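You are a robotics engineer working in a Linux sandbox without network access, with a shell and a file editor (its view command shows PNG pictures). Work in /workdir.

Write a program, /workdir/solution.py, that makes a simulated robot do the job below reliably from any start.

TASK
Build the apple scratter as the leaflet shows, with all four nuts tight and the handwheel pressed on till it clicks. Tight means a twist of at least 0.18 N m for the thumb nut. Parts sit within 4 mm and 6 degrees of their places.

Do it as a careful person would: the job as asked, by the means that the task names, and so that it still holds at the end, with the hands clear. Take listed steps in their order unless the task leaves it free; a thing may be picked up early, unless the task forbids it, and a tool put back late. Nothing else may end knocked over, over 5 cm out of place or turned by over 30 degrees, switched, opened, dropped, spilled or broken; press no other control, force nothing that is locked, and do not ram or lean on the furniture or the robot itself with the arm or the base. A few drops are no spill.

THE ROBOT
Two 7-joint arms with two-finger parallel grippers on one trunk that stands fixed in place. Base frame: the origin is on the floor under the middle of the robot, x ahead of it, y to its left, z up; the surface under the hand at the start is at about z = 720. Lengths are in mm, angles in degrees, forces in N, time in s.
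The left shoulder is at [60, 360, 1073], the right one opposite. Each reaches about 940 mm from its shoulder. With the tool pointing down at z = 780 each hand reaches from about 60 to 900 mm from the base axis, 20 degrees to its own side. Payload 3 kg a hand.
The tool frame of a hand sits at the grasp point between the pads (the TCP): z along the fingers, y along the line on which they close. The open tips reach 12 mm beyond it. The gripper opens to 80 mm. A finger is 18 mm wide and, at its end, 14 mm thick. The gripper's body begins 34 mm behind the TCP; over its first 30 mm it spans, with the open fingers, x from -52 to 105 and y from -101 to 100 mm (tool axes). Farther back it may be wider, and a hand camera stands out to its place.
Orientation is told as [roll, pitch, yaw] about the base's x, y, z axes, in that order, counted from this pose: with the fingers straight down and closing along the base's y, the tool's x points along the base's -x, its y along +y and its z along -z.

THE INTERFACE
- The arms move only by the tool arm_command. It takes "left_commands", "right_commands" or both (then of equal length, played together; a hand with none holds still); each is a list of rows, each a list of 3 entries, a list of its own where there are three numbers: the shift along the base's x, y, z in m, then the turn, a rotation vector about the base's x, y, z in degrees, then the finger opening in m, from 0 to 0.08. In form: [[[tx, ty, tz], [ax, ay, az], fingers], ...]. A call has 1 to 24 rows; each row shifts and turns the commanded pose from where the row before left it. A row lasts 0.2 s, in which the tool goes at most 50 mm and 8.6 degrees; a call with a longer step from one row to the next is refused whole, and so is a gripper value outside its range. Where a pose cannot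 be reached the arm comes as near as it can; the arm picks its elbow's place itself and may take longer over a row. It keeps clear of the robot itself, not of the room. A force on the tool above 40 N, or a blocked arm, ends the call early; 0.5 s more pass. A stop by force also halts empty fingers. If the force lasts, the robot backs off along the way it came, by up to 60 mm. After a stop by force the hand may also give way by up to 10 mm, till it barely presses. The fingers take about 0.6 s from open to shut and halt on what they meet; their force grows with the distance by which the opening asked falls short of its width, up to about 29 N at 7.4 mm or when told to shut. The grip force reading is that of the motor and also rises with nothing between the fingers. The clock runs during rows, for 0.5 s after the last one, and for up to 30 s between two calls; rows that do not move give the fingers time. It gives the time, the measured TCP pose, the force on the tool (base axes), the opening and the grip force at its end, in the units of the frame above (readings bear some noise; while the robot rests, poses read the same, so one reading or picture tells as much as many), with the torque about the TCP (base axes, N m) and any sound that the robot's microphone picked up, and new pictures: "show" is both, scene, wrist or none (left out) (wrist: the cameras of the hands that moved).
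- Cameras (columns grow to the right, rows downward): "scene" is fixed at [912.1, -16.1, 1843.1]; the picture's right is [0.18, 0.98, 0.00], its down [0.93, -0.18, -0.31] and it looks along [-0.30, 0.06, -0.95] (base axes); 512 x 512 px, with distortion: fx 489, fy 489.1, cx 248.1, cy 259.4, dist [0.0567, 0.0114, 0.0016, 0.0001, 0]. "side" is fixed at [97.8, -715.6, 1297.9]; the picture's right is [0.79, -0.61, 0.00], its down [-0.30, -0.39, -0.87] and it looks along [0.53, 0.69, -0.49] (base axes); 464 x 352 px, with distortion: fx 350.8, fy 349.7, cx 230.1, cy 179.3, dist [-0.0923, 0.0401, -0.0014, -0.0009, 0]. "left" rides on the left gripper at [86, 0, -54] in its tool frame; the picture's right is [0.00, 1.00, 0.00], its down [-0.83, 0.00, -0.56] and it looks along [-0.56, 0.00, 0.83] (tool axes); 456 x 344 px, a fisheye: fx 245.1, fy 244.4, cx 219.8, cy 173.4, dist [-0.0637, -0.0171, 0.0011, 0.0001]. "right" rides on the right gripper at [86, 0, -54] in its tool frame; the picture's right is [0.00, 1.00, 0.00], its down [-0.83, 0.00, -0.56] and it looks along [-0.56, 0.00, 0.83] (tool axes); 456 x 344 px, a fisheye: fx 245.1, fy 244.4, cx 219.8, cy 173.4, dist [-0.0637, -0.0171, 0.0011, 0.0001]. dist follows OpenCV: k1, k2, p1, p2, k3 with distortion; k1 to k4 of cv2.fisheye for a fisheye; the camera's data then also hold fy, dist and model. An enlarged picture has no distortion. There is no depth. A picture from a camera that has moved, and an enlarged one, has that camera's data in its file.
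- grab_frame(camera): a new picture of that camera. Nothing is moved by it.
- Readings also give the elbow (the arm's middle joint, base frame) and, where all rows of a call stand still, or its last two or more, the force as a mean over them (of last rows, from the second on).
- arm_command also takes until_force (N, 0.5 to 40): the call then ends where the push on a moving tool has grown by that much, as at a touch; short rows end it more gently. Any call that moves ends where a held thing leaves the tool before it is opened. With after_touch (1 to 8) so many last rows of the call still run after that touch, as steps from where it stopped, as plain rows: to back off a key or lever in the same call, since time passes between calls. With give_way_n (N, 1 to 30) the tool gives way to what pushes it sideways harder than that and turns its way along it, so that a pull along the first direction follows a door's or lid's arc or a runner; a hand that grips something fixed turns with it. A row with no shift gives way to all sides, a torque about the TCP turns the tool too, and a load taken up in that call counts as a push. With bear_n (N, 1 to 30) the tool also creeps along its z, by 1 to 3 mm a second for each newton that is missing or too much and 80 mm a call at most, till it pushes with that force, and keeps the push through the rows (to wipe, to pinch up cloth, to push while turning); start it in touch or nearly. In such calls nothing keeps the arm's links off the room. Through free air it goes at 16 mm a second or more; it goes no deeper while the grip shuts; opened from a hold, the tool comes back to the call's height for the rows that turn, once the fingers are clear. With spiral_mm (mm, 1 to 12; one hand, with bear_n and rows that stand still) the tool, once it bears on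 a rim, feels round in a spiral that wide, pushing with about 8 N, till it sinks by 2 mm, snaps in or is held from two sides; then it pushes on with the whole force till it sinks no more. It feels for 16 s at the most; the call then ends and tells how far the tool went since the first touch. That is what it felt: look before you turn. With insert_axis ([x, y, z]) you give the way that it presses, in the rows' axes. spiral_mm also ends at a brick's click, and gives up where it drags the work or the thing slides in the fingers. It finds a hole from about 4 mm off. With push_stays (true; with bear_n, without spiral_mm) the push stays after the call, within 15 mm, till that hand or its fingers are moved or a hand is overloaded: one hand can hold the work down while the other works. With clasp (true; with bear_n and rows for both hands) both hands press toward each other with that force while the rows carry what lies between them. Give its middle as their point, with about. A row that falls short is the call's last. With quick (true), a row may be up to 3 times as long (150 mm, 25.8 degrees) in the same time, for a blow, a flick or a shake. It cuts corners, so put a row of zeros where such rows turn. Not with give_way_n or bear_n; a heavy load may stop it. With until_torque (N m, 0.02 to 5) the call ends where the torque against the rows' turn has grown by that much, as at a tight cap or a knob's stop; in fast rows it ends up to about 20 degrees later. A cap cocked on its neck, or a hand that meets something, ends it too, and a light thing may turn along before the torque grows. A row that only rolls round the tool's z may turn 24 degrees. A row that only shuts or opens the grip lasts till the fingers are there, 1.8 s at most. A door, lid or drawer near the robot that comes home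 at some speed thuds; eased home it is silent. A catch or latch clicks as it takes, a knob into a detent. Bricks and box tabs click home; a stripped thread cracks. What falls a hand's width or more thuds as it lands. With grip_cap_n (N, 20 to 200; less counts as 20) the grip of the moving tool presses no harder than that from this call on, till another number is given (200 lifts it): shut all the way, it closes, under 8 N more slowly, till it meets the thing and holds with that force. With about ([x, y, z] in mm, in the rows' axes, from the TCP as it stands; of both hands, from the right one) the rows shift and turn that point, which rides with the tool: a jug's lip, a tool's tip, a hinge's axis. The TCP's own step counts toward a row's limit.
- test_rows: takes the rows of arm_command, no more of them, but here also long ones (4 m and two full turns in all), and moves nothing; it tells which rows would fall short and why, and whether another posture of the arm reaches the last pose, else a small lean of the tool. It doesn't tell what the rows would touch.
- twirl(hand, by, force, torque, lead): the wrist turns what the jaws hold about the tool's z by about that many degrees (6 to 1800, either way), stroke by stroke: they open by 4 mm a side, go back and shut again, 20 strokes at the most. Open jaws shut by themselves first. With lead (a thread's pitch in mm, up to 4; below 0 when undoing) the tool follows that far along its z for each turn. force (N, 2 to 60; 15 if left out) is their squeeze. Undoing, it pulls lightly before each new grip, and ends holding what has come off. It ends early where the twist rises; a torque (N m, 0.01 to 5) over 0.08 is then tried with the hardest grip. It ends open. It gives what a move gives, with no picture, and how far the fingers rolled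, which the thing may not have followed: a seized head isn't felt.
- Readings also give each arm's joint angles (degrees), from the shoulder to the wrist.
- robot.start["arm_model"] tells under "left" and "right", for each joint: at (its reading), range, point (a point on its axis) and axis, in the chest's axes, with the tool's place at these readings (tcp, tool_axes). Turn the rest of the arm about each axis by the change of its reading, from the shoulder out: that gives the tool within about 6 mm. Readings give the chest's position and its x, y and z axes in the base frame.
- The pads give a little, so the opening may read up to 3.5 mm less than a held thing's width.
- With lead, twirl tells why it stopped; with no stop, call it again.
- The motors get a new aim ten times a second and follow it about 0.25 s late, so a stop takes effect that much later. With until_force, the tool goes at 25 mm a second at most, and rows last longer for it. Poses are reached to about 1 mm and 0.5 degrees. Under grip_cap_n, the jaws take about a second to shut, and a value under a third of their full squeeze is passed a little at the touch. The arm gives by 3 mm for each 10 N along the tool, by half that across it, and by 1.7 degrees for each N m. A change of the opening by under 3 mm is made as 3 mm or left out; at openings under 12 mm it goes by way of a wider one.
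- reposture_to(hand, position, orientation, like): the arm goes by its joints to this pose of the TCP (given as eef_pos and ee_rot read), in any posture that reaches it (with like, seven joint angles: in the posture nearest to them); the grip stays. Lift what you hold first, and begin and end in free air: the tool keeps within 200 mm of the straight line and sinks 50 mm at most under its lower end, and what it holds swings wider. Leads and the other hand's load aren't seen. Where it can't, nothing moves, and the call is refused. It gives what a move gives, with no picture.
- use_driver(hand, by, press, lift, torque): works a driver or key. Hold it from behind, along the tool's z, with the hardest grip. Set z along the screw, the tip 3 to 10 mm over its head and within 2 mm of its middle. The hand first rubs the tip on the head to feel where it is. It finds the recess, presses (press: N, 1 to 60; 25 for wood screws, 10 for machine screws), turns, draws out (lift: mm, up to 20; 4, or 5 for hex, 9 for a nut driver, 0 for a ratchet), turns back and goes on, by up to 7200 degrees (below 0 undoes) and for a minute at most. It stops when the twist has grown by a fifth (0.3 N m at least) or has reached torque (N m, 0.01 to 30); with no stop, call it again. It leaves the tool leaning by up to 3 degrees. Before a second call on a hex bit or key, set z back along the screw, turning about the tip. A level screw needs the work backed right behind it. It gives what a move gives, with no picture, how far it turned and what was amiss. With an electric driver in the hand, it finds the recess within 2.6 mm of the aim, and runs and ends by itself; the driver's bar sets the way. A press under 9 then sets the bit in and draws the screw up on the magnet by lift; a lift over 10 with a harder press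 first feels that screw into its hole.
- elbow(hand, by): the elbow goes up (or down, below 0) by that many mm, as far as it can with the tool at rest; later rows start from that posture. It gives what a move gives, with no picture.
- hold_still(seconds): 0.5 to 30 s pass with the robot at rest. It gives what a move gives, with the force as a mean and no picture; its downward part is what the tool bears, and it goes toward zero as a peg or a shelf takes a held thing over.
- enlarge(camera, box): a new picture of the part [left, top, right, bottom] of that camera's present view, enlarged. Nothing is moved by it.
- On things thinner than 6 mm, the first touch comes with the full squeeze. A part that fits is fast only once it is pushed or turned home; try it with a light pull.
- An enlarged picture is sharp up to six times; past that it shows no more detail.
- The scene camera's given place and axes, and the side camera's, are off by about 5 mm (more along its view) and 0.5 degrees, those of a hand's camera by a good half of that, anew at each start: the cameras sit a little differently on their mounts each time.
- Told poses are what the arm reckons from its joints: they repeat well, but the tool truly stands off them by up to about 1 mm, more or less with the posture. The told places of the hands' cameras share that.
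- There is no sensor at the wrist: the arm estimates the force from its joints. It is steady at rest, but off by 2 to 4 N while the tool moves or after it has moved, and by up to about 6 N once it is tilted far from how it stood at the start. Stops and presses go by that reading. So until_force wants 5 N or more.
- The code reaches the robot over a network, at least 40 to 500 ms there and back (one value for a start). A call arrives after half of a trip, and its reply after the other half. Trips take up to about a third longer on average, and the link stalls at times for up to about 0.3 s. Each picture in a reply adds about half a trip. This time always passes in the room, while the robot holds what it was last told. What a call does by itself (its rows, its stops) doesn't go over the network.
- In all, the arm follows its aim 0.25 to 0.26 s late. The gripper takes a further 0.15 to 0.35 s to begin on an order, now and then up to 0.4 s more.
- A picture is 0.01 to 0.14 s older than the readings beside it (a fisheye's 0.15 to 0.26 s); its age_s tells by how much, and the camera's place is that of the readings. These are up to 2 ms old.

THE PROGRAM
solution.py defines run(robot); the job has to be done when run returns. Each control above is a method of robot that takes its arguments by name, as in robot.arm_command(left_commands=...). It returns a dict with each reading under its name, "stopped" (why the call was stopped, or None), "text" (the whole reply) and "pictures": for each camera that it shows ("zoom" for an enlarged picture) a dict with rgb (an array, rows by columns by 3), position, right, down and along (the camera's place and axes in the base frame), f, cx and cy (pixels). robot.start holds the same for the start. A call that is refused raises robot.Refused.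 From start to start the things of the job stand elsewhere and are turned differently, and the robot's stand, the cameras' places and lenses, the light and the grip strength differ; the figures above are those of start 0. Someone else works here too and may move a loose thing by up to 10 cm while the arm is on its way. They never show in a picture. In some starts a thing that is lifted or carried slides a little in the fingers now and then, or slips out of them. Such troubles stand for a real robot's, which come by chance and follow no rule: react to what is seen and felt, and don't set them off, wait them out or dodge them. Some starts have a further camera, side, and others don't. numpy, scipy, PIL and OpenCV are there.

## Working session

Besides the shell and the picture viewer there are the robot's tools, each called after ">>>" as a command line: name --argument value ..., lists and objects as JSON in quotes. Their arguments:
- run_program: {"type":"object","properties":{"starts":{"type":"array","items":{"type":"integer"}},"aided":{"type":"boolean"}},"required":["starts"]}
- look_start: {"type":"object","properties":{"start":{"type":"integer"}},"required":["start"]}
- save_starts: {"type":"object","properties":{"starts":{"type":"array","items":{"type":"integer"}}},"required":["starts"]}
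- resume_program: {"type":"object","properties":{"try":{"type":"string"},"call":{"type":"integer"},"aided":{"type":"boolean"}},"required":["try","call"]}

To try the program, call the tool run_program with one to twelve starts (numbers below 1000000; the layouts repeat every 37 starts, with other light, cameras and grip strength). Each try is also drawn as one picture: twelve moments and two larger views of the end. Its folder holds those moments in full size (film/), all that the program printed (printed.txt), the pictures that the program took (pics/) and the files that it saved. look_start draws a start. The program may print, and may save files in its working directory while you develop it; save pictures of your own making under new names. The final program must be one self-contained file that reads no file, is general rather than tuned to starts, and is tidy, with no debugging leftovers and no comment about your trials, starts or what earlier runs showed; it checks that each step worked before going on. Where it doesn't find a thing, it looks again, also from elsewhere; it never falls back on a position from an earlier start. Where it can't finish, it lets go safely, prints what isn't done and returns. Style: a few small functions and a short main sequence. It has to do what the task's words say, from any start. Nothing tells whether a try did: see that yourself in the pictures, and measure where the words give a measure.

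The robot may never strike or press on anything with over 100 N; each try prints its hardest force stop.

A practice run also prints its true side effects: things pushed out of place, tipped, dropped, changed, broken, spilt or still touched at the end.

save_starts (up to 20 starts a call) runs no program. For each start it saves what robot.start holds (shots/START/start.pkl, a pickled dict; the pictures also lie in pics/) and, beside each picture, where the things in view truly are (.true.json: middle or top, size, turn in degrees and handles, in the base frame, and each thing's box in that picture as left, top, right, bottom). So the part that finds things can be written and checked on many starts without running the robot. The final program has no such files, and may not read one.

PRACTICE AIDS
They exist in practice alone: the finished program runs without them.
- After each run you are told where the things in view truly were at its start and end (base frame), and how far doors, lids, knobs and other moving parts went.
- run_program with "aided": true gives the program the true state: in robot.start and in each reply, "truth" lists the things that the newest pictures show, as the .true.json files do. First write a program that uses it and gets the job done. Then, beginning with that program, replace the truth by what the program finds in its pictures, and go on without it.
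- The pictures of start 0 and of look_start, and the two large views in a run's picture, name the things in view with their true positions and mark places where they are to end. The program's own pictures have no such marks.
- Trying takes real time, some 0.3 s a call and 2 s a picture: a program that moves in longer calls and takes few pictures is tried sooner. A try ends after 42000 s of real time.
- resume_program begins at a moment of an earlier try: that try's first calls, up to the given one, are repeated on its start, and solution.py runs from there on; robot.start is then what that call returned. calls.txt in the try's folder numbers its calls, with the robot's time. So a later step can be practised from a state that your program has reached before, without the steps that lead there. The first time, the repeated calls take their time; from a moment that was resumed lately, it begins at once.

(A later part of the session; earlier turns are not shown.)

```bash
cd /workdir; cat dev/a_geo.py dev/b_shape.py dev/c_parts.py
```

```text
"""Builds the apple scratter of the leaflet. Lengths are in mm, angles in degrees, poses are 4 x 4 matrices."""
import collections
import contextlib
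import functools
import itertools

import cv2
import numpy as np
from scipy.ndimage import grey_closing, maximum_filter1d
from scipy.spatial import ConvexHull, cKDTree
from scipy.spatial.transform import Rotation

TABLE = 720.0
HANDS = ('left', 'right')
EX, EY, EZ = np.eye(3)


class Trouble(Exception):
    """A step did not work."""


# ---------------------------------------------------------------- poses

def pose(x=0, y=0, z=0, roll=0, pitch=0, yaw=0):
    m = np.eye(4)
    m[:3, :3] = Rotation.from_euler('xyz', [roll, pitch, yaw], degrees=True).as_matrix()
    m[:3, 3] = x, y, z
    return m


def inv(m):
    return np.linalg.inv(m)


def carry(m, points):
    return np.asarray(points, float) @ m[:3, :3].T + m[:3, 3]


def unit(v):
    return v / np.sqrt((v * v).sum(-1, keepdims=True) + 1e-24)


def cross(a, b):
    return np.array([a[1] * b[2] - a[2] * b[1], a[2] * b[0] - a[0] * b[2], a[0] * b[1] - a[1] * b[0]])


def angle(a, b, axis):
    """The turn about the axis from one direction to the other."""
    return np.degrees(np.arctan2(cross(a, b) @ axis, a @ b))


def nudge(step):
    """The pose that shifts by step[:3] and turns by the rotation vector step[3:]."""
    m = pose(*step[:3])
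    m[:3, :3] = Rotation.from_rotvec(step[3:], degrees=True).as_matrix()
    return m


def as_step(m):
    return np.r_[m[:3, 3], Rotation.from_matrix(m[:3, :3]).as_rotvec(degrees=True)]


def heading(m):
    return np.degrees(np.arctan2(m[1, 0], m[0, 0]))


def tilt(m):
    return np.degrees(np.arccos(np.clip(m[2, 2], -1, 1)))


def raised(m, height):
    return pose(z=height) @ m


def thinned(points, spacing=14):
    return points[np.unique((points / spacing).round(), axis=0, return_index=True)[1]]


DOWN = pose(pitch=180)
HALF_TURNS = [pose(), pose(yaw=180)]
ALL_ROUND = [pose(yaw=yaw) for yaw in range(0, 360, 15)]
MOUNT = pose(86.3, 0, -54.5, pitch=-34.23) @ pose(yaw=90)


# ---------------------------------------------------------------- shapes

class Shape:
    """Convex solids, and rows of edge points: place, direction, the normals of both faces, radius of the rounding."""

    def __init__(self, bevel=0.6, spacing=3.0):
        self.bevel, self.spacing = bevel, spacing
        self.hulls, self.rows, self.marks = [], [], []

    def along(self, a, b):
        n = max(1, round(np.linalg.norm(b - a) / self.spacing))
        return a + np.outer((np.arange(n) + 0.5) / n, b - a)

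    @staticmethod
    def edge(points, direction, face_a, face_b, radius):
        columns = [np.broadcast_to(v, points.shape) for v in (points, direction, face_a, face_b)]
        return np.column_stack(columns + [np.full(len(points), radius)])

    def solid(self, corners, edges=True):
        hull = ConvexHull(corners)
        self.hulls.append(hull)
        for i, j in itertools.combinations(range(len(hull.simplices)), 2) if edges else ():
            ends = np.intersect1d(hull.simplices[i], hull.simplices[j])
            a, b = hull.equations[[i, j], :3]
            if len(ends) == 2 and a @ b < 0.9:
                p, q = hull.points[ends]
                self.rows.append(self.edge(self.along(p, q), unit(q - p), a, b, self.bevel))
        return self

    def box(self, x, y, z, mirror='', edges=True):
        corners = np.array(list(itertools.product(x, y, z)), float)
        for sx, sy in itertools.product((1, -1)[:1 + ('x' in mirror)], (1, -1)[:1 + ('y' in mirror)]):
            self.solid(corners * [sx, sy, 1], edges)
        return self

    def ring(self, centre, axis, radius, side=1):
        """The rim of a round face that looks along axis; with side -1, of a hole in such a face."""
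        u = unit(np.cross(axis, EY + 0.3 * EX))
        a = np.linspace(0, 2 * np.pi, max(24, round(2 * np.pi * radius / self.spacing)), endpoint=False)
        out = np.outer(np.cos(a), u) + np.outer(np.sin(a), np.cross(axis, u))
        return self.edge(centre + radius * out, np.cross(axis, out), axis, side * out, self.bevel)

    def rod(self, a, b, radius):
        a, b = np.array(a, float), np.array(b, float)
        axis = unit(b - a)
        rim = self.ring(a, -axis, radius)
        corners = rim[np.linspace(0, len(rim), 12, endpoint=False).astype(int), :3]
        self.solid(np.vstack([corners, corners + b - a]), edges=False)
        self.rows += [rim, self.ring(b, axis, radius)]
        self.marks += [self.edge(self.along(a, b), side * axis, 0, 0, radius) for side in (1, -1)]
        return self

    def turned(self, profile):
        """The round edges of a (radius, z) profile that runs up the outside and back down the inside."""
        profile = np.array(profile, float)
        normals = unit(np.diff(profile, axis=0)) @ [[0, -1], [1, 0]]
        for (radius, z), a, b in zip(profile[1:], normals, normals[1:]):
            rim = self.ring(z * EZ, EZ, radius)
            out = rim[:, 9:12]
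            self.marks.append(self.edge(rim[:, :3], rim[:, 3:6], a[0] * out + a[1] * EZ, b[0] * out + b[1] * EZ, 0))
        return self

    def holes(self, places, z, radius):
        self.marks += [self.ring(np.array([x, y, z]), EZ, radius, -1) for x, y in places]
        return self

    def done(self):
        """Drops the edge points that lie buried or on a seam, and turns those in a nook outward."""
        planes = [np.unique(h.equations.round(5), axis=0) for h in self.hulls]
        most = max(map(len, planes))
        self.planes = np.array([np.vstack([p] + [p[:1]] * (most - len(p))) for p in planes], np.float32)
        self.corners = np.vstack([h.points for h in self.hulls])
        self.cover = ConvexHull(self.corners).equations
        self.centre = (self.corners.min(0) + self.corners.max(0)) / 2
        self.size = np.linalg.norm(self.corners - self.centre, axis=1).max()
        rows = np.vstack(self.rows + [np.zeros((0, 13))])
        p, a, b = rows[:, :3], rows[:, 6:9], rows[:, 9:12]
        over_a, over_b, over_both = (self.distance(p + 0.4 * d) < 0 for d in (a - b, b - a, a + b))
        nook = over_both & (over_a ^ over_b)
        a[nook & over_a] *= -1
        b[nook & over_b] *= -1
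        rows[nook, 12] = 0
        self.rows = np.vstack([rows[nook | ~(over_a | over_b | over_both)]] + self.marks)
        return self

    def skin(self):
        """Points on the outer faces, on a lattice that includes the solids' edges."""
        spacing, found = max(5, self.size / 20), []
        for hull in self.hulls:
            for face in np.unique(hull.equations.round(4), axis=0):
                corners = hull.points[np.abs(hull.points @ face[:3] + face[3]) < 0.05]
                u = unit(corners[1] - corners[0])
                axes = np.array([u, np.cross(face[:3], u)])
                flat = (corners - corners[0]) @ axes.T
                lines = [np.linspace(a, b, 2 + int((b - a) / spacing)) for a, b in zip(flat.min(0), flat.max(0))]
                points = np.vstack([corners, corners[0] + np.array(list(itertools.product(*lines))) @ axes])
                points = points[(points @ hull.equations[:, :3].T + hull.equations[:, 3]).max(1) < 0.05]
                found.append(points[self.distance(points + 0.3 * face[:3]) > 0.1])
        found = np.vstack(found)
        return found[np.unique((found / 3).round(), axis=0, return_index=True)[1]]

    def levels(self, points):
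        return self.planes[..., :3] @ np.float32(points).T + self.planes[..., 3:]

    def distance(self, points):
        """How far the points lie outside the shape, at least; below zero inside it."""
        return self.levels(points).max(1).min(0)

    def blocks(self, points, eye):
        """Which of the lines from the points to the eye pass through the shape."""
        way = eye - points
        t = np.clip(((self.centre - points) * way).sum(1) / (way * way).sum(1), 0, 1)
        near = np.linalg.norm(points + t[:, None] * way - self.centre, axis=1) < self.size
        rate = self.planes[..., :3] @ np.float32(way[near]).T + 1e-6
        t = -self.levels(points[near]) / rate
        near[near] = (np.where(rate < 0, t, 0).max(1).clip(0) < np.where(rate > 0, t, 1).min(1).clip(None, 1)).any(0)
        return near


# ---------------------------------------------------------------- the parts (origin: middle of the underside)

RODS = [(x, y) for x in (60, -60) for y in (80, -80)]
ROD_TOP = 161.0


def base_shape():
    s = Shape(0.8, 4).box((-82, 82), (-105, 105), (2, 15))
    s.box((44, 82), (-105, 105), (15, 20), 'x').box((-44, 44), (64, 105), (15, 20), 'y')
    s.bevel, s.spacing = 1.0, 2.5
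    for x, y in RODS:
        s.rod((x, y, 20), (x, y, ROD_TOP), 3.95)
    return s.done()


def dish_shape():
    s = Shape(1.0).box((-41, 41), (-61, 61), (0, 3), edges=False)
    s.box((40, 42.5), (-56, 56), (3, 30), 'x', edges=False).box((-36, 36), (60, 62.5), (3, 30), 'y', edges=False)
    for sign, (out, along, half, length) in itertools.product((1, -1), ((EX, EY, 42.5, 54), (EY, EX, 62.5, 34))):
        for inset, z, side, up in ((0, 30, 1, 1), (2.8, 30, -1, 1), (1.2, 0, 1, -1)):
            middle = sign * (half - inset) * out + z * EZ
            line = s.along(middle - length * along, middle + length * along)
            s.marks.append(s.edge(line, along, up * EZ, side * sign * out, 1.0))
    return s.done()


def cheek_shape():
    s = Shape().box((-10, 10), (-95, 95), (0, 41.5)).box((-10, 10), (-33.5, 33.5), (41.5, 78.5))
    s.box((-10, 10), (13, 33.5), (78.5, 100), 'y').box((-5.5, 10), (33.5, 42.5), (41.5, 100), 'y')
    return s.box((-10, 10), (42.5, 95), (41.5, 100), 'y').holes([(0, 80), (0, -80)], 100, 4.5).done()


def bush_shape():
    s = Shape(0.8, 1.2).box((-10.5, 10.5), (-12.2, 12.2), (4.5, 14)).box((-10.5, 10.5), (5.5, 12.2), (14, 26), 'y')
    return s.box((10.5, 13), (-16, 16), (0, 14), 'x').box((10.5, 13), (5.5, 16), (14, 26), 'xy').done()


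def board_shape():
    return Shape(0.6, 2.5).box((-53.5, 53.5), (-4, 4), (0, 59)).box((-48.5, 48.5), (-4, 4), (59, 80)).done()


def drum_shape():
    """The origin lies on the axle, in the middle of the barrel."""
    s = Shape(0.6, 2.5)
    for a, b, radius in ((-78, -46, 4.9), (-46, 46, 27), (46, 80.5, 4.9), (80.5, 89.5, 9), (89.5, 110, 4.9)):
        s.rod((a, 0, 0), (b, 0, 0), radius)
    return s.done()


def rail_shape():
    return Shape(0.7).box((-10, 10), (-95, 95), (0, 22)).holes([(0, 80), (0, -80)], 22, 4.5).done()


def hopper_shape():
    s = Shape(0.6, 4).box((-71, 71), (-95, 95), (0, 8)).holes(RODS, 8, 4.7)
    levels = ((45, 36.5, 8), (63.5, 38.2, 62))
    for side in (1, -1):
        s.solid([(end * x, side * (y - wall), z) for end in (1, -1) for wall in (0, 5.2) for x, y, z in levels])
        s.solid([(side * (x - wall), end * (y - 5.2), z) for end in (1, -1) for wall in (0, 5.2) for x, y, z in levels])
    return s.done()


def nut_shape():
    return Shape(0.3, 1.5).rod((0, 0, 0), (0, 0, 9), 9.4).rod((0, 0, 9), (0, 0, 22), 13.2).holes([(0, 0)], 22, 4.2).done()


def wheel_shape():
    s = Shape(1.5, 2).rod((0, 0, 0), (0, 0, 26.8), 13).rod((49.5, 0, 30), (49.5, 0, 51), 8)
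    s.rows.clear()
    s.turned([(13, 0), (13, 26.8), (11.8, 28), (5.4, 28), (5.4, 0)])
    s.turned([(55, 0), (58, 3), (58, 9), (55, 12), (48, 12), (48, 0), (55, 0)])
    for a in range(0, 360, 72):
        s.solid(carry(pose(yaw=a), list(itertools.product((13, 47.5), (-3.7, 3.7), (2, 10)))))
    for a in range(0, 360, 24):
        s.solid([carry(pose(yaw=a + k), (r, 0, z)) for k in (0, 24) for r in (49.3, 55) for z in (0, 12)], edges=False)
    return s.done()


def leaflet_shape():
    """The leaning sheet and the room under it; the origin lies in the middle of its foot."""
    s = Shape(0.5, 8).box((0, 16), (-211, 211), (0, 4), edges=False)
    s.solid([(x, y, z) for y in (-211, 211) for x, z in ((0, 4), (160, 4), (160, 243))], edges=False)
    slope = unit(np.array([160.0, 0, 240]))
    face, (a, b) = np.cross(slope, EY), np.array([(0, -211, 4.5), (0, 211, 4.5)])
    s.marks.append(s.edge(s.along(a, b), EY, face, -slope, 0.5))
    s.marks += [s.edge(s.along(foot, foot + 270 * slope), slope, face, out, 0.5) for foot, out in ((a, -EY), (b, EY))]
    return s.done()


SHAPES = dict(base=base_shape(), dish=dish_shape(), cheek=cheek_shape(), bush=bush_shape(), board=board_shape(),
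              drum=drum_shape(), rail=rail_shape(), hopper=hopper_shape(), nut=nut_shape(), wheel=wheel_shape(),
              leaflet=leaflet_shape(),
              rack=Shape().box((-70, 70), (-15, 15), (-8, 14)).done(),
              cradle=Shape().box((-75, 75), (-31, 31), (-38, -28)).box((49, 69), (-22, 22), (-28, 7), 'x').done())


def lowered(shape, where):
    """The pose shifted so that the shape rests on the level zero, with its middle over the origin."""
    return pose(*-carry(where, shape.centre)[:2], -carry(where, shape.corners)[:, 2].min()) @ where


def lying(kind, *angles):
    return lowered(SHAPES[kind], pose(0, 0, 0, *angles))


def settled(shape, where):
    """The pose in which the shape comes to rest when it is let go a little tilted."""
    up = max([*where[:3, :3].T, *-where[:3, :3].T], key=lambda axis: axis[2])
    level = nudge(np.r_[0, 0, 0, unit(cross(up, EZ)) * np.degrees(np.arccos(min(1, up[2])))]) @ where
    return pose(*carry(where, shape.centre)[:2], carry(where, shape.corners)[:, 2].min()) @ lowered(shape, level)


def hand_shapes(grow):
    """A finger, from its pad outward, and the gripper's body with the camera; grown by so much all round."""
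    finger = Shape().box((-9 - grow, 9 + grow), (-grow, 13.5 + grow), (-10, 12 + grow / 3), edges=False)
    finger.solid([(x, y, z) for x in (-11 - grow, 11 + grow)
                  for z, inner, outer in ((-10, 8, 14), (-26, 9, 25), (-36, 9, 25))
                  for y in (inner - grow, outer + grow)], edges=False)
    body = Shape().solid([(side * (x + grow), y, z) for side in (1, -1) for y in (-101, 101)
                          for x, z in ((18, -34.5 + grow), (24, -60), (31, -135))], edges=False)
    if not grow:
        body.box((-55, 0), (-16, 16), (-135, -48), edges=False).box((0, 80), (-7, 7), (-135, -75), edges=False)
        body.box((73, 110), (-13, 13), (-135, -50), edges=False)
    return finger.done(), body.done()


HAND, HAND_OUTLINE = hand_shapes(0), hand_shapes(3)


@functools.lru_cache(64)
def gripper(gap, shapes=HAND):
    finger, body = shapes
    return [(finger, pose(y=gap / 2)), (finger, pose(y=-gap / 2, yaw=180)), (body, np.eye(4))]
```

```bash
cd /workdir; cat dev/d_edge.py dev/e_find.py
```

```text
# ---------------------------------------------------------------- fitting shapes to pictures

class Item:
    """Shapes fixed in one frame whose pose is fitted; spread tells how far its six freedoms may go from the guess."""

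    def __init__(self, members, where, spread):
        self.members, self.pose, self.guess = members, where.copy(), where.copy()
        self.spread = np.array(spread, float)
        self.match = self.seen = 0.0

    @property
    def bodies(self):
        return [(shape, self.pose @ at) for shape, at in self.members]

    @property
    def where(self):
        return self.bodies[0][1]


def single(kind, where, spread):
    """One part, in a level frame at its middle."""
    frame = pose(*carry(where, SHAPES[kind].centre))
    return Item([(SHAPES[kind], inv(frame) @ where)], frame, spread)


class View:
    """A picture with its lens, and the camera's pose corrected by the mount's error."""

    def __init__(self, picture, mount_error=None, gap=None):
        self.lens = {k: v for k, v in picture.items() if k != 'rgb'}
        self.rgb = cv2.GaussianBlur(np.float32(picture['rgb']), (0, 0), 0.7)
        self.told = np.eye(4)
        self.told[:3] = np.column_stack([picture[k] for k in ('right', 'down', 'along', 'position')])
        self.told[:3, :3] = Rotation.from_matrix(self.told[:3, :3]).as_matrix()
        self.mount_error = mount_error or Item([], np.eye(4), np.zeros(6))
        self.tool, self.shares = self.told @ inv(MOUNT), None
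        self.own = [] if gap is None else [(shape, self.tool @ at) for shape, at in gripper(gap, HAND_OUTLINE)]

    @property
    def pose(self):
        return self.told @ self.mount_error.pose

    def project(self, points):
        x, y, z = np.moveaxis(carry(inv(self.pose), points), -1, 0)
        lens, z_ahead = self.lens, np.maximum(z, 1e-3)
        if lens.get('model') == 'fisheye':
            r = np.hypot(x, y) + 1e-9
            angle = np.minimum(np.arctan2(r, z), 1.4)
            bent = angle * np.polyval(np.r_[lens['dist'][::-1], 1], angle ** 2)
            a, b = bent * x / r, bent * y / r
        else:
            a, b = np.clip(x / z_ahead, -3, 3), np.clip(y / z_ahead, -3, 3)
            if 'dist' in lens:
                k1, k2, p1, p2, k3 = lens['dist']
                r2 = a * a + b * b
                g = 1 + r2 * (k1 + r2 * (k2 + r2 * k3))
                a, b = a * g + 2 * p1 * a * b + p2 * (r2 + 2 * a * a), b * g + p1 * (r2 + 2 * b * b) + 2 * p2 * a * b
        return np.float32(np.stack([lens['f'] * a + lens['cx'], lens.get('fy', lens['f']) * b + lens['cy']], -1))

    def shows(self, points, margin=3):
        pixels = self.project(points)
        inside = ((pixels > margin) & (pixels < np.array(self.rgb.shape[1::-1]) - 1 - margin)).all(-1)
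        ahead = unit(points - self.pose[:3, 3]) @ self.pose[:3, 2]
        return inside & (ahead > 0.55)

    def clear(self, points, bodies):
        """Which points are in the picture with none of the bodies in front of them."""
        good = self.shows(points)
        for shape, where in self.own + list(bodies):
            back = inv(where)
            good[good] = ~shape.blocks(carry(back, points[good]), carry(back, self.pose[:3, 3]))
        return good

    def sample(self, points, image=None):
        """The picture's values at a two-dimensional array of points."""
        pixels = self.project(points)
        return cv2.remap(self.rgb if image is None else image, pixels[..., 0], pixels[..., 1], cv2.INTER_LINEAR,
                         borderMode=cv2.BORDER_REPLICATE)


def outline(view, shape, where, bodies):
    """The shape's edge points that the view shows, their directions and the directions across them."""
    rows = shape.rows
    p, t, a, b, radius = rows[:, :3], rows[:, 3:6], rows[:, 6:9], rows[:, 9:12], rows[:, 12:]
    sight = unit(carry(inv(where), view.pose[:3, 3]) - p)
    across = np.cross(t, sight)
    steep = np.linalg.norm(across, axis=1) > 0.25
    across = unit(across) * np.where((across * (a + b)).sum(1) < 0, -1, 1)[:, None]
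    facing = np.sort([(a * sight).sum(1), (b * sight).sum(1)], axis=0)
    crease = facing[0] > 0
    out = np.where(crease[:, None], unit(a + b), across)
    p = p + radius * (out - a - b)
    keep = steep & ((facing[1] > 0.05) & ~(crease & (facing[0] < 0.12)) | ~a.any(1))
    keep[keep] = view.clear(carry(where, (p + (0.25 + 0.6 * radius * a.any(1)[:, None]) * out)[keep]), bodies)
    turn = where[:3, :3].T
    return carry(where, p[keep]), t[keep] @ turn, across[keep] @ turn


class Edges:
    """The edges that a picture shows across each point of an item's outline, within reach."""

    def __init__(self, view, item, bodies, reach):
        self.view, self.item = view, item
        self.points, along, self.across = map(np.vstack, zip(*(outline(view, *b, bodies) for b in item.bodies)))
        self.count = len(self.points)
        if not self.count:
            return
        self.pixel = np.median(np.linalg.norm(self.points - view.pose[:3, 3], axis=1)) / view.lens['f']
        self.pixel = max(self.pixel, 0.2)
        self.step = 0.6 * self.pixel
        half = int(reach / self.step) + 6
        self.offsets = np.arange(-half, half + 1) * self.step
        line = self.points[:, None] + self.offsets[:, None] * self.across[:, None]
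        colour = sum(view.sample(line + k * self.pixel * along[:, None]) for k in (-1.5, 0, 1.5)) / 3
        slope = cv2.Sobel(cv2.GaussianBlur(colour, (7, 1), 1.0), cv2.CV_32F, 1, 0, ksize=1)
        slope = np.sqrt((slope ** 2).sum(2) + 3 * slope.var(2) * 3)
        left, mid, right = slope[:, :-2], slope[:, 1:-1], slope[:, 2:]
        contrast = (mid / (cv2.blur(colour.mean(2), (9, 1))[:, 1:-1] + 30)) ** 2
        self.strength = np.where((mid > left) & (mid >= right), contrast / (contrast + 0.05 ** 2), 0)
        self.strength[:, :2] = self.strength[:, -2:] = 0
        shift = 0.5 * (right - left) / np.maximum(2 * mid - left - right, 1e-6)
        self.places = self.offsets[1:-1] + shift.clip(-0.5, 0.5) * self.step

    def rates(self, frame):
        """How fast each point moves across its edge as the given frame is nudged."""
        p, m = carry(inv(frame), self.points), self.across @ frame[:3, :3]
        return np.c_[m, np.radians(np.cross(p, m))]

    def nearest(self, offsets, width):
        """For each point the best edge near the given offset, and how good it is."""
        worth = self.strength * np.exp(-0.5 * ((self.places - offsets[:, None]) / width) ** 2)
        index = np.arange(self.count), worth.argmax(1)
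        return self.places[index], worth[index]

    def agreement(self, steps, width):
        """How well the outline would lie on edges after each of these steps of the item."""
        reach = int(2.5 * width / self.step) + 1
        soft = np.max([np.roll(self.strength, k, 1) * np.exp(-0.5 * (k * self.step / width) ** 2)
                       for k in range(-reach, reach + 1)], axis=0)
        soft -= soft.mean(1, keepdims=True)
        soft[:, [0, -1]] = 0
        some = np.arange(0, self.count, 1 + self.count // 250)
        index = np.float32(self.rates(self.item.pose)[some] / self.step) @ np.float32(steps.T) + soft.shape[1] / 2
        index = index.astype(np.int32).clip(0, soft.shape[1] - 1)
        return np.take_along_axis(soft[some], index, 1).mean(0) * self.count


def gather(views, items, others, reach):
    bodies = [b for item in items for b in item.bodies] + list(others)
    found = (Edges(view, item, bodies, reach) for view in views for item in items)
    return [e for e in found if e.count]


def search(views, item, others, ranges, grain=0.7):
    """Moves the item to the best pose within ranges (mm and degrees): on a grid, or at random if all six are open."""
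    arm = np.r_[1, 1, 1, [np.radians(max(shape.size for shape, _ in item.members))] * 3]
    axes = [np.linspace(-r, r, 1 + 2 * int(np.ceil(r * k / grain))) for r, k in zip(ranges, arm)]
    steps = (np.random.default_rng(0).triangular(-1, 0, 1, (20000, 6)) * ranges if ranges.all()
             else np.stack(np.meshgrid(*axes), -1).reshape(-1, 6))
    sets = gather(views, [item], others, np.linalg.norm(ranges * arm) + 1)
    if sets:
        score = sum(e.agreement(steps, max(0.7 * grain, e.pixel)) for e in sets)
        item.pose = item.pose @ nudge(steps[score.argmax()])


def refine(views, items, others=(), mounts=(), rounds=(1.0, 0.5)):
    """Fits the items' poses, and the given mounts' errors, so that the outlines lie on the pictures' edges."""
    unknown = list(items) + list(mounts)
    sets = []
    for width in rounds:
        sets = gather(views, items, others, 3 * width + 0.5)
        rates = [np.hstack([e.rates(u.pose) if u is e.item else
                            -e.rates(e.view.pose) if u is e.view.mount_error else np.zeros((e.count, 6))
                            for u in unknown]) for e in sets]
        firm = np.concatenate([1 / (u.spread + 1e-3) ** 2 for u in unknown])
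        home = np.concatenate([as_step(inv(u.pose) @ u.guess) for u in unknown])
        step = np.zeros(len(firm))
        for narrow in (1, 1, 0.8, 0.7, 0.6, 0.6):
            matrix, vector = np.diag(firm), firm * home
            for e, rate in zip(sets, rates):
                place, worth = e.nearest(rate @ step, max(width * narrow, 0.9 * e.pixel))
                weighted = rate.T * worth / (0.5 + 1.5 * e.pixel) ** 2
                matrix, vector = matrix + weighted @ rate, vector + weighted @ place
            step = np.linalg.solve(matrix, vector)
        for u, part in zip(unknown, step.reshape(-1, 6)):
            u.pose = u.pose @ nudge(part)
    for item in items:
        worth = [e.nearest(rate @ step, max(0.4, e.pixel))[1] for e, rate in zip(sets, rates) if e.item is item]
        item.seen = sum(map(len, worth)) / sum(len(shape.rows) for shape, _ in item.members)
        item.match = np.concatenate(worth).mean() if worth else 0.0


# ---------------------------------------------------------------- finding things

# A colour is told against the table's, in logarithms: brightness, redness, yellowness; and how far each may stray.
COLOURS = dict(table=((0.05, 0, -0.015), (0.28, 0.016, 0.035)), walnut=((-0.68, 0.155, -0.01), (0.22, 0.03, 0.09)),
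               white=((0.22, -0.015, -0.18), (0.3, 0.02, 0.045)), oak=((-0.4, 0.11, 0.22), (0.25, 0.035, 0.11)),
               bronze=((-0.74, -0.06, 0.66), (0.35, 0.08, 0.22)), lime=((0.1, -0.08, 0.11), (0.2, 0.02, 0.055)),
               beech=((0.1, 0.02, 0.1), (0.22, 0.018, 0.045)), green=((-0.55, -0.42, 0.03), (0.28, 0.09, 0.04)),
               black=((-1.1, 0.015, -0.14), (0.25, 0.03, 0.08)), red=((-0.73, 0.65, -0.08), (0.25, 0.15, 0.1)))

# rest: the pose on the table; level: the height of the slice that is sought; period: the turn after which that
# slice looks the same; turns: those that only the edges tell apart.
Look = collections.namedtuple('Look', 'colour rest level period turns')
LOOKS = dict(base=Look('walnut', pose(), 14, 180, [0]), leaflet=Look('white', pose(), 3, 1, [0]),
             hopper=Look('green', pose(), 7, 180, [0]), cheek=Look('oak', pose(), 98, 180, [0, 180]),
             dish=Look('white', pose(), 2, 180, [0]), board=Look('lime', pose(z=8), 86, 180, [0]),
             drum=Look('beech', pose(z=38), 44, 180, [*range(-36, 37, 9), *range(144, 217, 9)]),
             rail=Look('green', pose(), 20, 180, [0]), wheel=Look('red', pose(), 7, 72, range(0, 360, 72)),
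             bush=Look('bronze', pose(), 12, 1, range(0, 180, 15)), nut=Look('black', pose(), 20, 1, [0]))
# The turns of the other poses in which a part may come to rest.
FALLEN = dict(cheek=[(-90, -90), (-90, 90), (90,), (-90,)], board=[(0,), (90,), (0, 90)],
              rail=[(-90, -90), (90,)], bush=[(0, -90), (90, 0, -90), (180, 0, -90)], nut=[(0, -90), (0, -67), (0, 180)])
# The axis and the step of the turns that leave a part as it is, where these are not half turns.
SPINS = dict(nut=(EZ, 3), drum=(EX, 3), cheek=(EZ, 360), wheel=(EZ, 360))
CELL = 3.0
BENCH = np.stack(np.meshgrid(np.arange(200, 1120, CELL), np.arange(-720, 720, CELL), indexing='ij'), -1)
IN_REACH = (np.hypot(BENCH[..., 0] - 60, np.abs(BENCH[..., 1]) - 360) < 925) | (BENCH[..., 0] < 980) & (abs(BENCH[..., 1]) < 360)
STANDS = dict(board='rack', drum='cradle')
FLAT = (3, 3, 0.3, 0, 0, 3)
SURE = 0.45
Guess = collections.namedtuple('Guess', 'score place look')


class Part:
    def __init__(self, kind, where):
        self.kind, self.pose, self.shape = kind, where, SHAPES[kind]

    @property
    def body(self):
        return self.shape, self.pose


def on_bench(places, height):
    return np.dstack([places, np.full(places.shape[:2], TABLE + height)])


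def colour_shares(view, wide):
    """For each colour, a picture of how likely each pixel is to have it; a wide view tells the table's colour."""
    ground = on_bench(BENCH[30:200:4, 60:-60:4], 0)
    table = np.median(wide.sample(ground)[wide.shows(ground)], axis=0)
    logs = np.log(view.rgb + 6) - np.log(table + 6)
    tones = logs @ np.float32([[1 / 3, 1, 0], [1 / 3, -1.5, 1], [1 / 3, 0.5, -1]])
    odds = {name: (1 + (((tones - np.float32(mean)) / np.float32(stray)) ** 2).sum(2) / 8) ** -5 / np.prod(stray)
            for name, (mean, stray) in COLOURS.items()}
    return {name: np.float32(value / (sum(odds.values()) + 0.5)) for name, value in odds.items()}


def trust(view, points):
    """How good a look the view has at the points: best from close by and from straight above."""
    way = view.pose[:3, 3] - points
    return view.shows(points) * unit(way)[..., 2].clip(0) ** 4 / np.linalg.norm(way, axis=-1)


def colour_map(views, colour, height, known=()):
    """How surely each place of the bench has the colour at that height, where no known thing of that colour is seen."""
    points = on_bench(BENCH, height)
    alike = [part.body for part in known if part.kind in LOOKS and LOOKS[part.kind].colour == colour]
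    total, weights = np.zeros(BENCH.shape[:2]), np.full(BENCH.shape[:2], 2e-5)
    for view in views:
        if view.shares is None:
            view.shares = colour_shares(view, view)
        free = np.ones(view.rgb.shape[:2], np.float32)
        for corners in (carry(where, hull.points) for shape, where in view.own[:2] + alike for hull in shape.hulls):
            cv2.fillConvexPoly(free, cv2.convexHull(np.int32(view.project(corners))), 0)
        share, free = np.moveaxis(view.sample(points, np.dstack([view.shares[colour], free])), -1, 0)
        weight = free * trust(view, points)
        total, weights = total + weight * share, weights + weight
    return np.float32(total / weights)


def table_top(views):
    """Which places of the bench lie on the table, whose far end may be out of sight."""
    bare = cv2.morphologyEx(np.uint8(colour_map(views, 'table', 0) > 0.5), cv2.MORPH_OPEN, np.ones((9, 9)))
    outline = cv2.convexHull(cv2.findNonZero(bare)) if bare.any() else np.zeros((1, 2), np.int32)
    return np.maximum.accumulate(cv2.erode(cv2.fillConvexPoly(0 * bare, outline, 1), np.ones((5, 5)))) > 0


def all_looks(kind):
    """How the part looks when upright, and in each of its other rests."""
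    shape, upright = SHAPES[kind], LOOKS[kind]
    period, turns = (1, range(0, 360, 20)) if shape.size < 30 else (180, upright.turns if kind == 'drum' else [0, 180])
    rests = [pose(z=28)] if kind == 'drum' else [lying(kind, *angles) for angles in FALLEN.get(kind, ())]
    return [upright] + [Look(upright.colour, rest, 0.7 * carry(rest, shape.corners)[:, 2].max(), period, turns) for rest in rests]


def candidates(kind, look, views, known, support=0, region=True):
    """The places where the slice of such a part fits the colours, best first; the part may stand on a support."""
    shape, on_end = SHAPES[kind], look.level > 50 and tilt(look.rest) > 45
    seen = np.min([colour_map(views, look.colour, support + k * look.level, known) for k in (1, 0.3)[:1 + on_end]], axis=0)
    half = np.linalg.norm(carry(look.rest, shape.corners)[:, :2], axis=1).max() // CELL + 5
    line = np.arange(-half, half + 1) * CELL
    patch = np.stack(np.meshgrid(line, line, look.level, indexing='ij'), -1).reshape(-1, 3)
    yaws, scores = np.arange(0, look.period, min(5, 400 / shape.size)), []
    for yaw in yaws:
        gap = shape.distance(carry(inv(pose(yaw=yaw) @ look.rest), patch)).reshape(len(line), -1)
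        inside, around = gap < 0, (gap > 2) & (gap < 11)
        stencil = np.float32(inside / inside.sum() - 0.8 * around / around.sum())
        scores.append(cv2.filter2D(seen, -1, stencil, borderType=cv2.BORDER_CONSTANT))
    best, turns = np.max(scores, 0) * (IN_REACH & region), yaws[np.argmax(scores, 0)]
    while best.max() > 0.12:
        index = np.unravel_index(best.argmax(), best.shape)
        place = pose(*BENCH[index], TABLE + support, yaw=turns[index])
        if not any(overlap(Part(kind, place @ look.rest), other) for other in known):
            yield Guess(best[index], place, look)
        best[np.linalg.norm(BENCH - BENCH[index], axis=-1) < max(20, 0.25 * shape.size)] = 0


def overlap(part, other):
    """Whether the part would lie within the other; it may lie in a stand, and between rods or spokes."""
    core = part.shape.centre + 0.5 * (part.shape.corners - part.shape.centre)
    points = carry(inv(other.pose) @ part.pose, np.vstack([core, part.shape.centre]))
    if other.kind in ('base', 'wheel'):
        return (other.shape.distance(points) < 0).mean() > 0.15
    inside = (points @ other.shape.cover[:, :3].T + other.shape.cover[:, 3]).max(1) < 0
    return inside.mean() > 0.15 and STANDS.get(part.kind) != other.kind


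def fit_turned(views, kind, guess, others, height=0):
    """Fits the part in each turn that the colours leave open, and returns the fit that lies best on the edges."""
    ranges = np.array([7, 7, height, 0, 0, min(8, 500 / SHAPES[kind].size) * (guess.look.period * len(guess.look.turns) > 1)])
    items = [single(kind, guess.place @ pose(yaw=turn) @ guess.look.rest, (3, 3, 0.3 + height / 3, 0, 0, 3))
             for turn in guess.look.turns]
    for item in items:
        search(views, item, others, ranges, 1.0 + height / 16)
        item.guess = item.pose
        refine(views, [item], others, rounds=(1.5, 1.0, 0.6))
    return max(items, key=lambda item: item.match)


def find(kind, count, views, known):
    """Up to so many upright parts of the kind, other than the known things."""
    found, others = [], [part.body for part in known]
    guesses = list(itertools.islice(candidates(kind, LOOKS[kind], views, known), count + 2))
    for guess in guesses[:count] + [guess for guess in guesses[count:] if guess.score > 0.75 * guesses[count - 1].score]:
        middle = carry(guess.place @ guess.look.rest, [SHAPES[kind].centre])
        nearest = sorted(views, key=lambda view: -(trust(view, middle) * (0.2 + view.clear(middle, others)))[0])[:4]
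        item = fit_turned(nearest, kind, guess, others)
        found.append((guess.score * item.match, Part(kind, item.where)))
    parts = []
    for worth, part in sorted(found, key=lambda entry: -entry[0]):
        if worth > 0.1 and not any(overlap(part, other) for other in parts):
            parts.append(part)
    return parts[:count]


def within_colour(kind, middle, views, others):
    """A pose in any turn that keeps the part within its colour in all the views, bred from random ones."""
    shape, rng = SHAPES[kind], np.random.default_rng(0)
    line = np.linspace(-1, 1, 64) * (1.4 * shape.size + 15)
    grid = middle + np.stack(np.meshgrid(line, line, line, indexing='ij'), -1).reshape(64, -1, 3)
    seen = np.array([view.clear(grid.reshape(-1, 3), others).reshape(64, -1) for view in views])
    shares = np.array([view.sample(grid, view.shares[LOOKS[kind].colour]) for view in views])
    solid = np.where(seen, shares, 0.6).prod(0) * seen.any(0) - (grid[..., 2] < TABLE - 3)
    solid = np.pad(solid.reshape(64, 64, 64)[1:-1, 1:-1, 1:-1], 1)
    points, odds = thinned(shape.skin, shape.size / 5) - shape.centre, solid.clip(0).ravel() ** 2 + 1e-12
    places, turns = rng.choice(grid.reshape(-1, 3), 4000, p=odds / odds.sum()), Rotation.random(4000, rng)
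    for spread in np.geomspace(0.25, 0.02, 16):
        at = (places[:, None] + points @ turns.inv().as_matrix() - middle - line[0]) / (line[1] - line[0])
        kept = np.tile(np.argsort(-solid[tuple(at.round().astype(int).clip(0, 63).T)].mean(0))[:200], 8)
        noise = np.vstack([np.zeros((200, 6)), rng.normal(0, spread, (1400, 6))])
        places, turns = places[kept] + 0.6 * shape.size * noise[:, :3], Rotation.from_rotvec(noise[:, 3:]) * turns[kept]
    return nudge(np.r_[places[0], turns[0].as_rotvec(degrees=True)]) @ pose(*-shape.centre)


def look_alikes(kind):
    """The turns of the part after which it fills much the same room."""
    shape, extent = SHAPES[kind], np.ptp(SHAPES[kind].corners, axis=0)
    if kind in ('wheel', 'drum'):
        return HALF_TURNS if kind == 'drum' else [pose(yaw=yaw) for yaw in LOOKS[kind].turns]
    return [nudge(np.r_[shape.centre, turn.as_rotvec(degrees=True)]) @ pose(*-shape.centre)
            for turn in Rotation.create_group('O') if np.allclose(np.abs(turn.apply(extent)), extent, atol=8)]


def nearest_rest(kind, where):
    """Of the poses in which the part is the same, the one that is nearest to one of its rests."""
    (axis, step), ups = SPINS.get(kind, (EZ, 180)), np.array([look.rest[2, :3] for look in all_looks(kind)])
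    return max((where @ nudge(np.r_[0, 0, 0, turn * axis]) for turn in range(0, 360, step)),
               key=lambda turned: round((ups @ turned[2, :3]).max(), 4))


def fit_tumbled(views, kind, middle, others):
    """Fits of a part that may lie or lean in any way."""
    rough, shape = within_colour(kind, middle, views, others), SHAPES[kind]
    for turn in look_alikes(kind):
        item = single(kind, rough @ turn, (5, 5, 5, 8, 8, 8))
        for reach in (20, 12, 6):
            search(views, item, others, reach * np.repeat([1, min(2, 50 / shape.size)], 3), reach / 5)
        item.guess = item.pose
        refine(views, [item], others, rounds=(2, 1.5, 1, 0.6))
        if carry(item.where, shape.corners)[:, 2].min() > TABLE - 4:
            yield item
```

```bash
cd /workdir; cat dev/f_arm.py dev/h_route.py dev/j_main.py
```

```text
# ---------------------------------------------------------------- the arms

Posture = collections.namedtuple('Posture', 'wrist elbow inward joints')


def split(tool):
    """A tool pose as its place, its lean from straight down (a level rotation vector) and its yaw."""
    axis = cross(-EZ, tool[:3, 2])
    lean = unit(axis) * np.degrees(np.arccos(np.clip(-tool[2, 2], -1, 1)))
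    return np.r_[tool[:3, 3], lean[:2], heading(inv(nudge(np.r_[0, 0, 0, lean])) @ tool @ DOWN)]


def join(v):
    return nudge(np.r_[v[:5], 0]) @ pose(yaw=v[5]) @ DOWN


class Link:
    """The robot and its latest readings."""

    def __init__(self, robot):
        self.robot, self.readings, self.sounds = robot, dict(robot.start), ''

    def call(self, name, **arguments):
        reply = getattr(self.robot, name)(**arguments)
        self.readings.update(reply)
        self.sounds += str(reply.get('heard') or '')
        return reply


class Arm:
    def __init__(self, link, name):
        self.link, self.name = link, name
        self.side = 1 if name == 'left' else -1
        model = link.robot.start['arm_model'][name]
        self.shoulder = np.add(model['point'][0], link.robot.start['chest position'])
        self.parking = pose(400, 480 * self.side, 1080) @ DOWN
        self.lens = link.robot.start['pictures'][name]
        self.mount_error = Item([], np.eye(4), (3, 3, 3, 0.4, 0.4, 0.4))
        self.opening, self.shifts, self.failed = 80.0, [], []
        self.load, self.way = None, EZ

    def read(self, what):
        return self.link.readings[f'{self.name}_{what}']

    @property
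    def tool(self):
        return pose(*self.read('eef_pos'), *self.read('ee_rot')) @ DOWN

    def posture(self, tool):
        """Where the wrist and the elbow would be with the elbow up, and the joint angles for that."""
        axis = tool[:3, 2]
        hub = tool[:3, 3] - 207 * axis
        forearm, across = unit(hub - self.shoulder - 200 * EZ), unit(cross(EZ, hub - self.shoulder))
        for _ in range(4):
            back, plain = forearm @ axis * axis - forearm, cross(across, axis)
            back = unit((-back if back @ plain < 0 and forearm @ axis > 0.9 else back) + 0.01 * plain)
            wrist = hub + 88 * back
            span, way = np.linalg.norm(wrist - self.shoulder), unit(wrist - self.shoulder)
            out, across = min(327, (span ** 2 + 327 ** 2 - 393 ** 2) / (2 * span)), unit(cross(EZ, way))
            elbow = self.shoulder + out * way + np.sqrt(max(0, 327 ** 2 - out ** 2)) * cross(way, across)
            forearm = unit(wrist - elbow + 0.214 * cross(across, wrist - elbow))
        hinge, upper = cross(axis, back), angle(EZ, elbow - self.shoulder, across) - 14.6
        return Posture(wrist, elbow, -self.side * hinge, np.array([
            -self.side * self.bearing(wrist), upper, 0, angle(EZ, forearm, across) % 360 - upper,
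            -self.side * angle(across, hinge, forearm), angle(forearm, axis, hinge),
            (self.side * angle(tool[:3, 0], back, axis) + 225) % 360 - 225]))

    def bearing(self, point):
        return np.degrees(np.arctan2(*(point[:2] - self.shoulder[:2])[::-1]))

    def over(self, tool, height):
        """The pose raised to at least that height, and shifted where the wrist would be too near or too far."""
        tool = raised(tool, max(0, height - tool[2, 3]))
        *out, up = self.posture(tool).wrist - self.shoulder
        radius = np.linalg.norm(out)
        return pose(*(np.clip(radius, 270, np.sqrt(712 ** 2 - up ** 2)) / radius - 1) * np.array(out)) @ tool

    def straighten(self):
        """Brings the elbow back over the arm, as it drifts aside on the way. The hand swings, so a long way is gone aloft."""
        for _ in range(3):
            if abs(self.read('joint angles')[2]) < 8:
                return
            if np.abs(self.posture(self.tool).joints - self.read('joint angles')).max() > 36:
                self.must_go(self.over(self.tool, 1040), within=np.inf, pace=30, rest=0)
            with contextlib.suppress(self.link.robot.Refused):
                self.swing(self.tool)

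    def swing(self, tool):
        """Goes to the pose by the joints, with the elbow up."""
        turn = Rotation.from_matrix((tool @ DOWN)[:3, :3]).as_euler('xyz', degrees=True)
        self.link.call('reposture_to', hand=self.name, position=tool[:3, 3].tolist(), orientation=turn.tolist(),
                       like=self.posture(tool).joints.tolist())

    def wound(self, tool):
        """The tool's pose split up, with the yaw counted within the last joint's range."""
        v = split(tool)
        near = self.bearing(v) + self.side * self.posture(tool).joints[6]
        v[5] = near + (v[5] - near + 180) % 360 - 180
        return v

    def path(self, start, goal, pace=40.0, via=None, upright=False):
        """Steps from one pose to the other; the tool turns evenly. It may go round by a place, and be upright there."""
        a, b = self.wound(start), self.wound(goal)
        corner = (a + b) / 2
        corner[:2] = corner[:2] if via is None else via
        first, second = (np.linalg.norm(end[:3] - corner[:3]) + 3 * upright * np.hypot(*end[3:5]) + 1e-6 for end in (a, b))
        share = first / (first + second)
        corner[3:] = (a[3:] + share * (b - a)[3:]) * [not upright, not upright, 1]
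        turn = np.hypot(*(a - corner)[3:5]) + np.hypot(*(b - corner)[3:5]) + abs(b[5] - a[5])
        n = int(np.ceil(max((first + second) / pace, turn / 8, 1) - 1e-3))
        shares = np.arange(1, n + 1) / n if n < 3 else np.r_[(np.arange(n) + 0.5) / n, 1]
        return [join(v) for v in np.transpose([np.interp(shares, (0, share, 1), ends) for ends in zip(a, corner, b)])]

    def rows(self, poses):
        poses = [self.tool] + list(poses)
        return [[((b[:3, 3] - a[:3, 3]) / 1000).tolist(), as_step(b @ inv(a))[3:].tolist(), self.opening / 1000]
                for a, b in zip(poses, poses[1:])]

    def send(self, poses, **options):
        """Runs through the poses; tells why the arm stopped early, if it did."""
        rows = self.rows(poses)
        for first in range(0, len(rows), 24):
            reply = self.link.call('arm_command', **{self.name + '_commands': rows[first:first + 24]}, **options)
            if reply['stopped']:
                return reply['stopped']
        return None

    def go(self, *goals, pace=40.0, rest=1, **options):
        poses = [self.tool]
        for goal in goals:
            poses += self.path(poses[-1], goal, pace)
        return self.send(poses[1:] + poses[-1:] * rest, **options)

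    def off(self, goal):
        return np.abs(as_step(inv(goal) @ self.tool)).max()

    def must_go(self, *goals, within=4, **options):
        for route in (goals, goals[-1:]):
            stopped = self.go(*route, **options)
            if stopped:
                raise Trouble(f'the {self.name} hand was stopped: {stopped}')
            if self.off(goals[-1]) < within:
                return
        raise Trouble(f'the {self.name} hand falls short')

    def reaches(self, *goals):
        reply = self.link.call('test_rows', **{self.name + '_commands': self.rows(goals)})
        return 'every row is in reach' in reply['text']

    def settle(self, goal, within=0.35, tries=4):
        """Brings the tool to the goal closely; a fading shake frees the joints from their friction."""
        for _ in range(tries):
            error = as_step(inv(goal) @ self.tool)
            if np.abs(error[:3]).max() < within and np.abs(error[3:]).max() < 0.6 * within:
                return
            shake = [goal @ nudge(k * np.array([1.2, 1.2, 0, 0.4, 0.4, 0.7])) for k in (1, -0.75, 0.5, -0.3, 0.15, 0, 0)]
            if self.send(self.path(self.tool, goal, 10) + shake):
                break
        if self.off(goal) > 1.5:
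            raise Trouble(f'the {self.name} hand falls short')

    def fingers(self, opening, **options):
        self.opening = opening
        self.send([self.tool] * 3, **options)
        return self.read('finger_gap')

    def view(self, picture):
        """The told places of camera and tool differ by a steady shift, which is taken off the camera's."""
        self.shifts.append(View(picture).tool[:3, 3] - self.tool[:3, 3])
        place = picture['position'] - np.median(self.shifts, axis=0)
        return View({**picture, 'position': place}, self.mount_error, self.read('finger_gap'))

    def look(self, points=None):
        """A picture of the hand's camera; enlarged around the points, if they leave room for that."""
        if points is None:
            return self.view(self.link.call('grab_frame', camera=self.name)['pictures'][self.name])
        camera = self.tool @ MOUNT
        wide = View({**self.lens, **dict(zip(('right', 'down', 'along', 'position'), camera[:3].T))}, self.mount_error)
        pixels, size = wide.project(points), np.array(wide.rgb.shape[1::-1])
        low, high = pixels.min(0).clip(0, size), pixels.max(0).clip(0, size)
        half = max((high - low).max() / 2 + 6, 38)
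        if half > size[1] / 2:
            return self.look()
        middle = np.clip((low + high) / 2, half, size - half)
        box = np.r_[middle - half, middle + half].astype(int).tolist()
        return self.view(self.link.call('enlarge', camera=self.name, box=box)['pictures']['zoom'])


# ---------------------------------------------------------------- ways across the bench

def cells(points):
    return tuple(((points[:, :2] - BENCH[0, 0]) / CELL).round().astype(int).clip(0, np.array(BENCH.shape[:2]) - 1).T)


def relief(points, reach, floor):
    """For each place of the bench, the height of the highest point within reach of it."""
    heights = np.full(BENCH.shape[:2], floor, np.float32)
    np.maximum.at(heights, cells(points), points[:, 2])
    return cv2.dilate(heights, cv2.getStructuringElement(cv2.MORPH_ELLIPSE, (2 * round(reach / CELL) + 1,) * 2))


class Router:
    """Finds ways on which a load stays low, and over bare table where it can, so that a slip does little harm."""

    def __init__(self, arm, bench):
        points, load = cloud(bench.things()), arm.load
        self.arm, self.pace = arm, 20 if load else 40
        self.near, self.far = (relief(points, reach, TABLE + (0 if load else 100)) for reach in (24, 80))
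        self.load = thinned(carry(load.grip, load.shape.skin)) if load else np.zeros((1, 3))
        self.bulk = np.vstack([self.load] + [thinned(carry(at, shape.skin)) for shape, at in gripper(80)])

    def least_height(self, tool):
        """The height of the tool at which the load, the hand and the arm pass over everything."""
        bulk = carry(tool, self.bulk)
        axes = np.vstack([np.linspace(a, b, 4) for a, b, _ in limbs(tool, self.arm.posture(tool))])
        return tool[2, 3] + max((self.near[cells(bulk)] + 24 - bulk[:, 2]).max(), (self.far[cells(axes)] + 75 - axes[:, 2]).max())

    def route(self, start, goal, via=None, upright=False):
        """The risk of the way by that place, and its poses. Joints that would have to race count as a risk too."""
        line = self.arm.path(start, goal, self.pace, via, upright)
        poses = [start] + [self.arm.over(tool, 0) for tool in line[:-1]] + [goal]
        heights = maximum_filter1d([self.least_height(tool) for tool in poses], 3, mode='nearest')
        if not self.arm.load:
            heights = np.maximum(heights, np.linspace(start[2, 3], goal[2, 3], len(poses)))
        heights = grey_closing(np.r_[start[2, 3], heights, goal[2, 3]], 7, mode='nearest')
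        heights[1], heights[-2] = heights[:2].max(), heights[-2:].max()
        poses = [raised(tool, height - tool[2, 3]) for tool, height in zip(poses, heights[1:])]
        loads = [carry(tool, self.load) for tool in poses]
        risks = [40 + load[:, 2].min() - TABLE + 4 * min(120, self.near[cells(load)].max() - TABLE) for load in loads]
        risks = np.add(risks, [2 * tilt(tool @ self.arm.load.grip) if self.arm.load else 0 for tool in poses])
        steps = np.abs(np.diff(heights)) / self.pace
        joints = np.array([self.arm.posture(tool).joints for tool in poses])
        racing = (np.abs(np.diff(joints, axis=0)).max(1) - 15).clip(0).sum()
        return risks @ (1 + (steps[:-1] + steps[1:]) / 2) + 200 * racing, poses

    def best(self, start, goal):
        a, b = start[:2, 3], goal[:2, 3]
        leaning = max(start[2, 2], goal[2, 2]) > -0.9
        vias = [via for via in VIAS if (self.arm.load or leaning) and self.arm.side * via[1] > -200
                and np.linalg.norm(via - self.arm.shoulder[:2]) < 780
                and np.linalg.norm(via - a) + np.linalg.norm(via - b) < np.linalg.norm(a - b) + 260]
        routes = (self.route(start, goal, via, upright) for via in [None] + vias for upright in {False, leaning})
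        return min(routes, key=lambda option: option[0])[1]


VIAS = np.array(list(itertools.product(range(330, 800, 65), range(-520, 521, 65))), float)


def travel(arm, bench, goal):
    """Takes the hand to the goal, which it comes down to from above."""
    router = Router(arm, bench)
    poses = router.best(arm.tool, goal)
    for first in range(0, len(poses), 12):
        arm.must_go(*poses[first:first + 12], within=60, pace=router.pace, rest=0)
        arm.straighten()
    arm.must_go(poses[-1], goal, pace=router.pace, rest=3)


# ---------------------------------------------------------------- the job

def carry_out(arms, bench, move):
    arm, kind = alone(arms, move.arm), move.part.kind
    if move.hold is None:
        return drag(bench, move)
    if kind == 'hopper' and move.seat is not None:  # once in the hand it will hide the scratter
        travel(arm, bench, raised(move.goal, 60) @ move.hold.pose)
        size_up(arm, bench)
    pick(bench, move)
    if move.seat is None:
        return lay_down(arm, bench, move.goal)
    insert(arm, bench, move.seat)
    if kind == 'nut':
        start_nut(arm, bench, move.seat)
    elif kind == 'wheel':
        press_wheel(arms, arm, bench)
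        leave(arm)
    else:
        leave(arm)
        confirm(arm, bench, kind, move.seat)
    bench.built.append((kind, move.seat))


def build(arms, bench):
    for _ in range(3 * len(STEPS)):
        if bench.thread is not None:
            tighten(arms, bench)
        elif len(bench.built) < len(STEPS):
            carry_out(arms, bench, next_move(arms, bench))


def put_back(arm, bench):
    """Puts what the hand still holds back where it came from, or else down where it is."""
    try:
        check_grip(arm)
        withdraw(arm, 0)
        lay_down(arm, bench, arm.load.home)
    finally:
        if arm.load:
            arm.go(raised(arm.tool, TABLE - arm.tool[2, 3]), pace=5, until_force=8)
            release(arm)


def clear_hands(arms, bench):
    for arm in sorted(arms, key=lambda arm: arm.load is not None):
        with contextlib.suppress(Trouble, arm.link.robot.Refused):
            if arm.load:
                put_back(arm, bench)
        with contextlib.suppress(Trouble, arm.link.robot.Refused):
            park(arm)


def run(robot):
    link, bench = Link(robot), None
    arms, done, stalls = [Arm(link, name) for name in HANDS], 0, 0
    while done < len(STEPS) and stalls < 10:
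        try:
            if bench:
                survey(arms, bench, stalls)
            bench = bench or first_survey(arms)
            build(arms, bench)
        except (Trouble, robot.Refused) as trouble:
            print('Trouble:', trouble)
            if bench:
                bench.mishap = max(arms, key=lambda arm: arm.off(arm.parking)).tool[:2, 3]
        clear_hands(arms, bench)
        stalls += 1
        if bench and bench.thread is not None:
            bench.built.pop()
            bench.thread = None
        if bench and len(bench.built) > done:
            done, stalls = len(bench.built), 0
    print('Not done: ' + ', '.join(STEPS[done:]) if STEPS[done:] else 'The scratter is built.')
```

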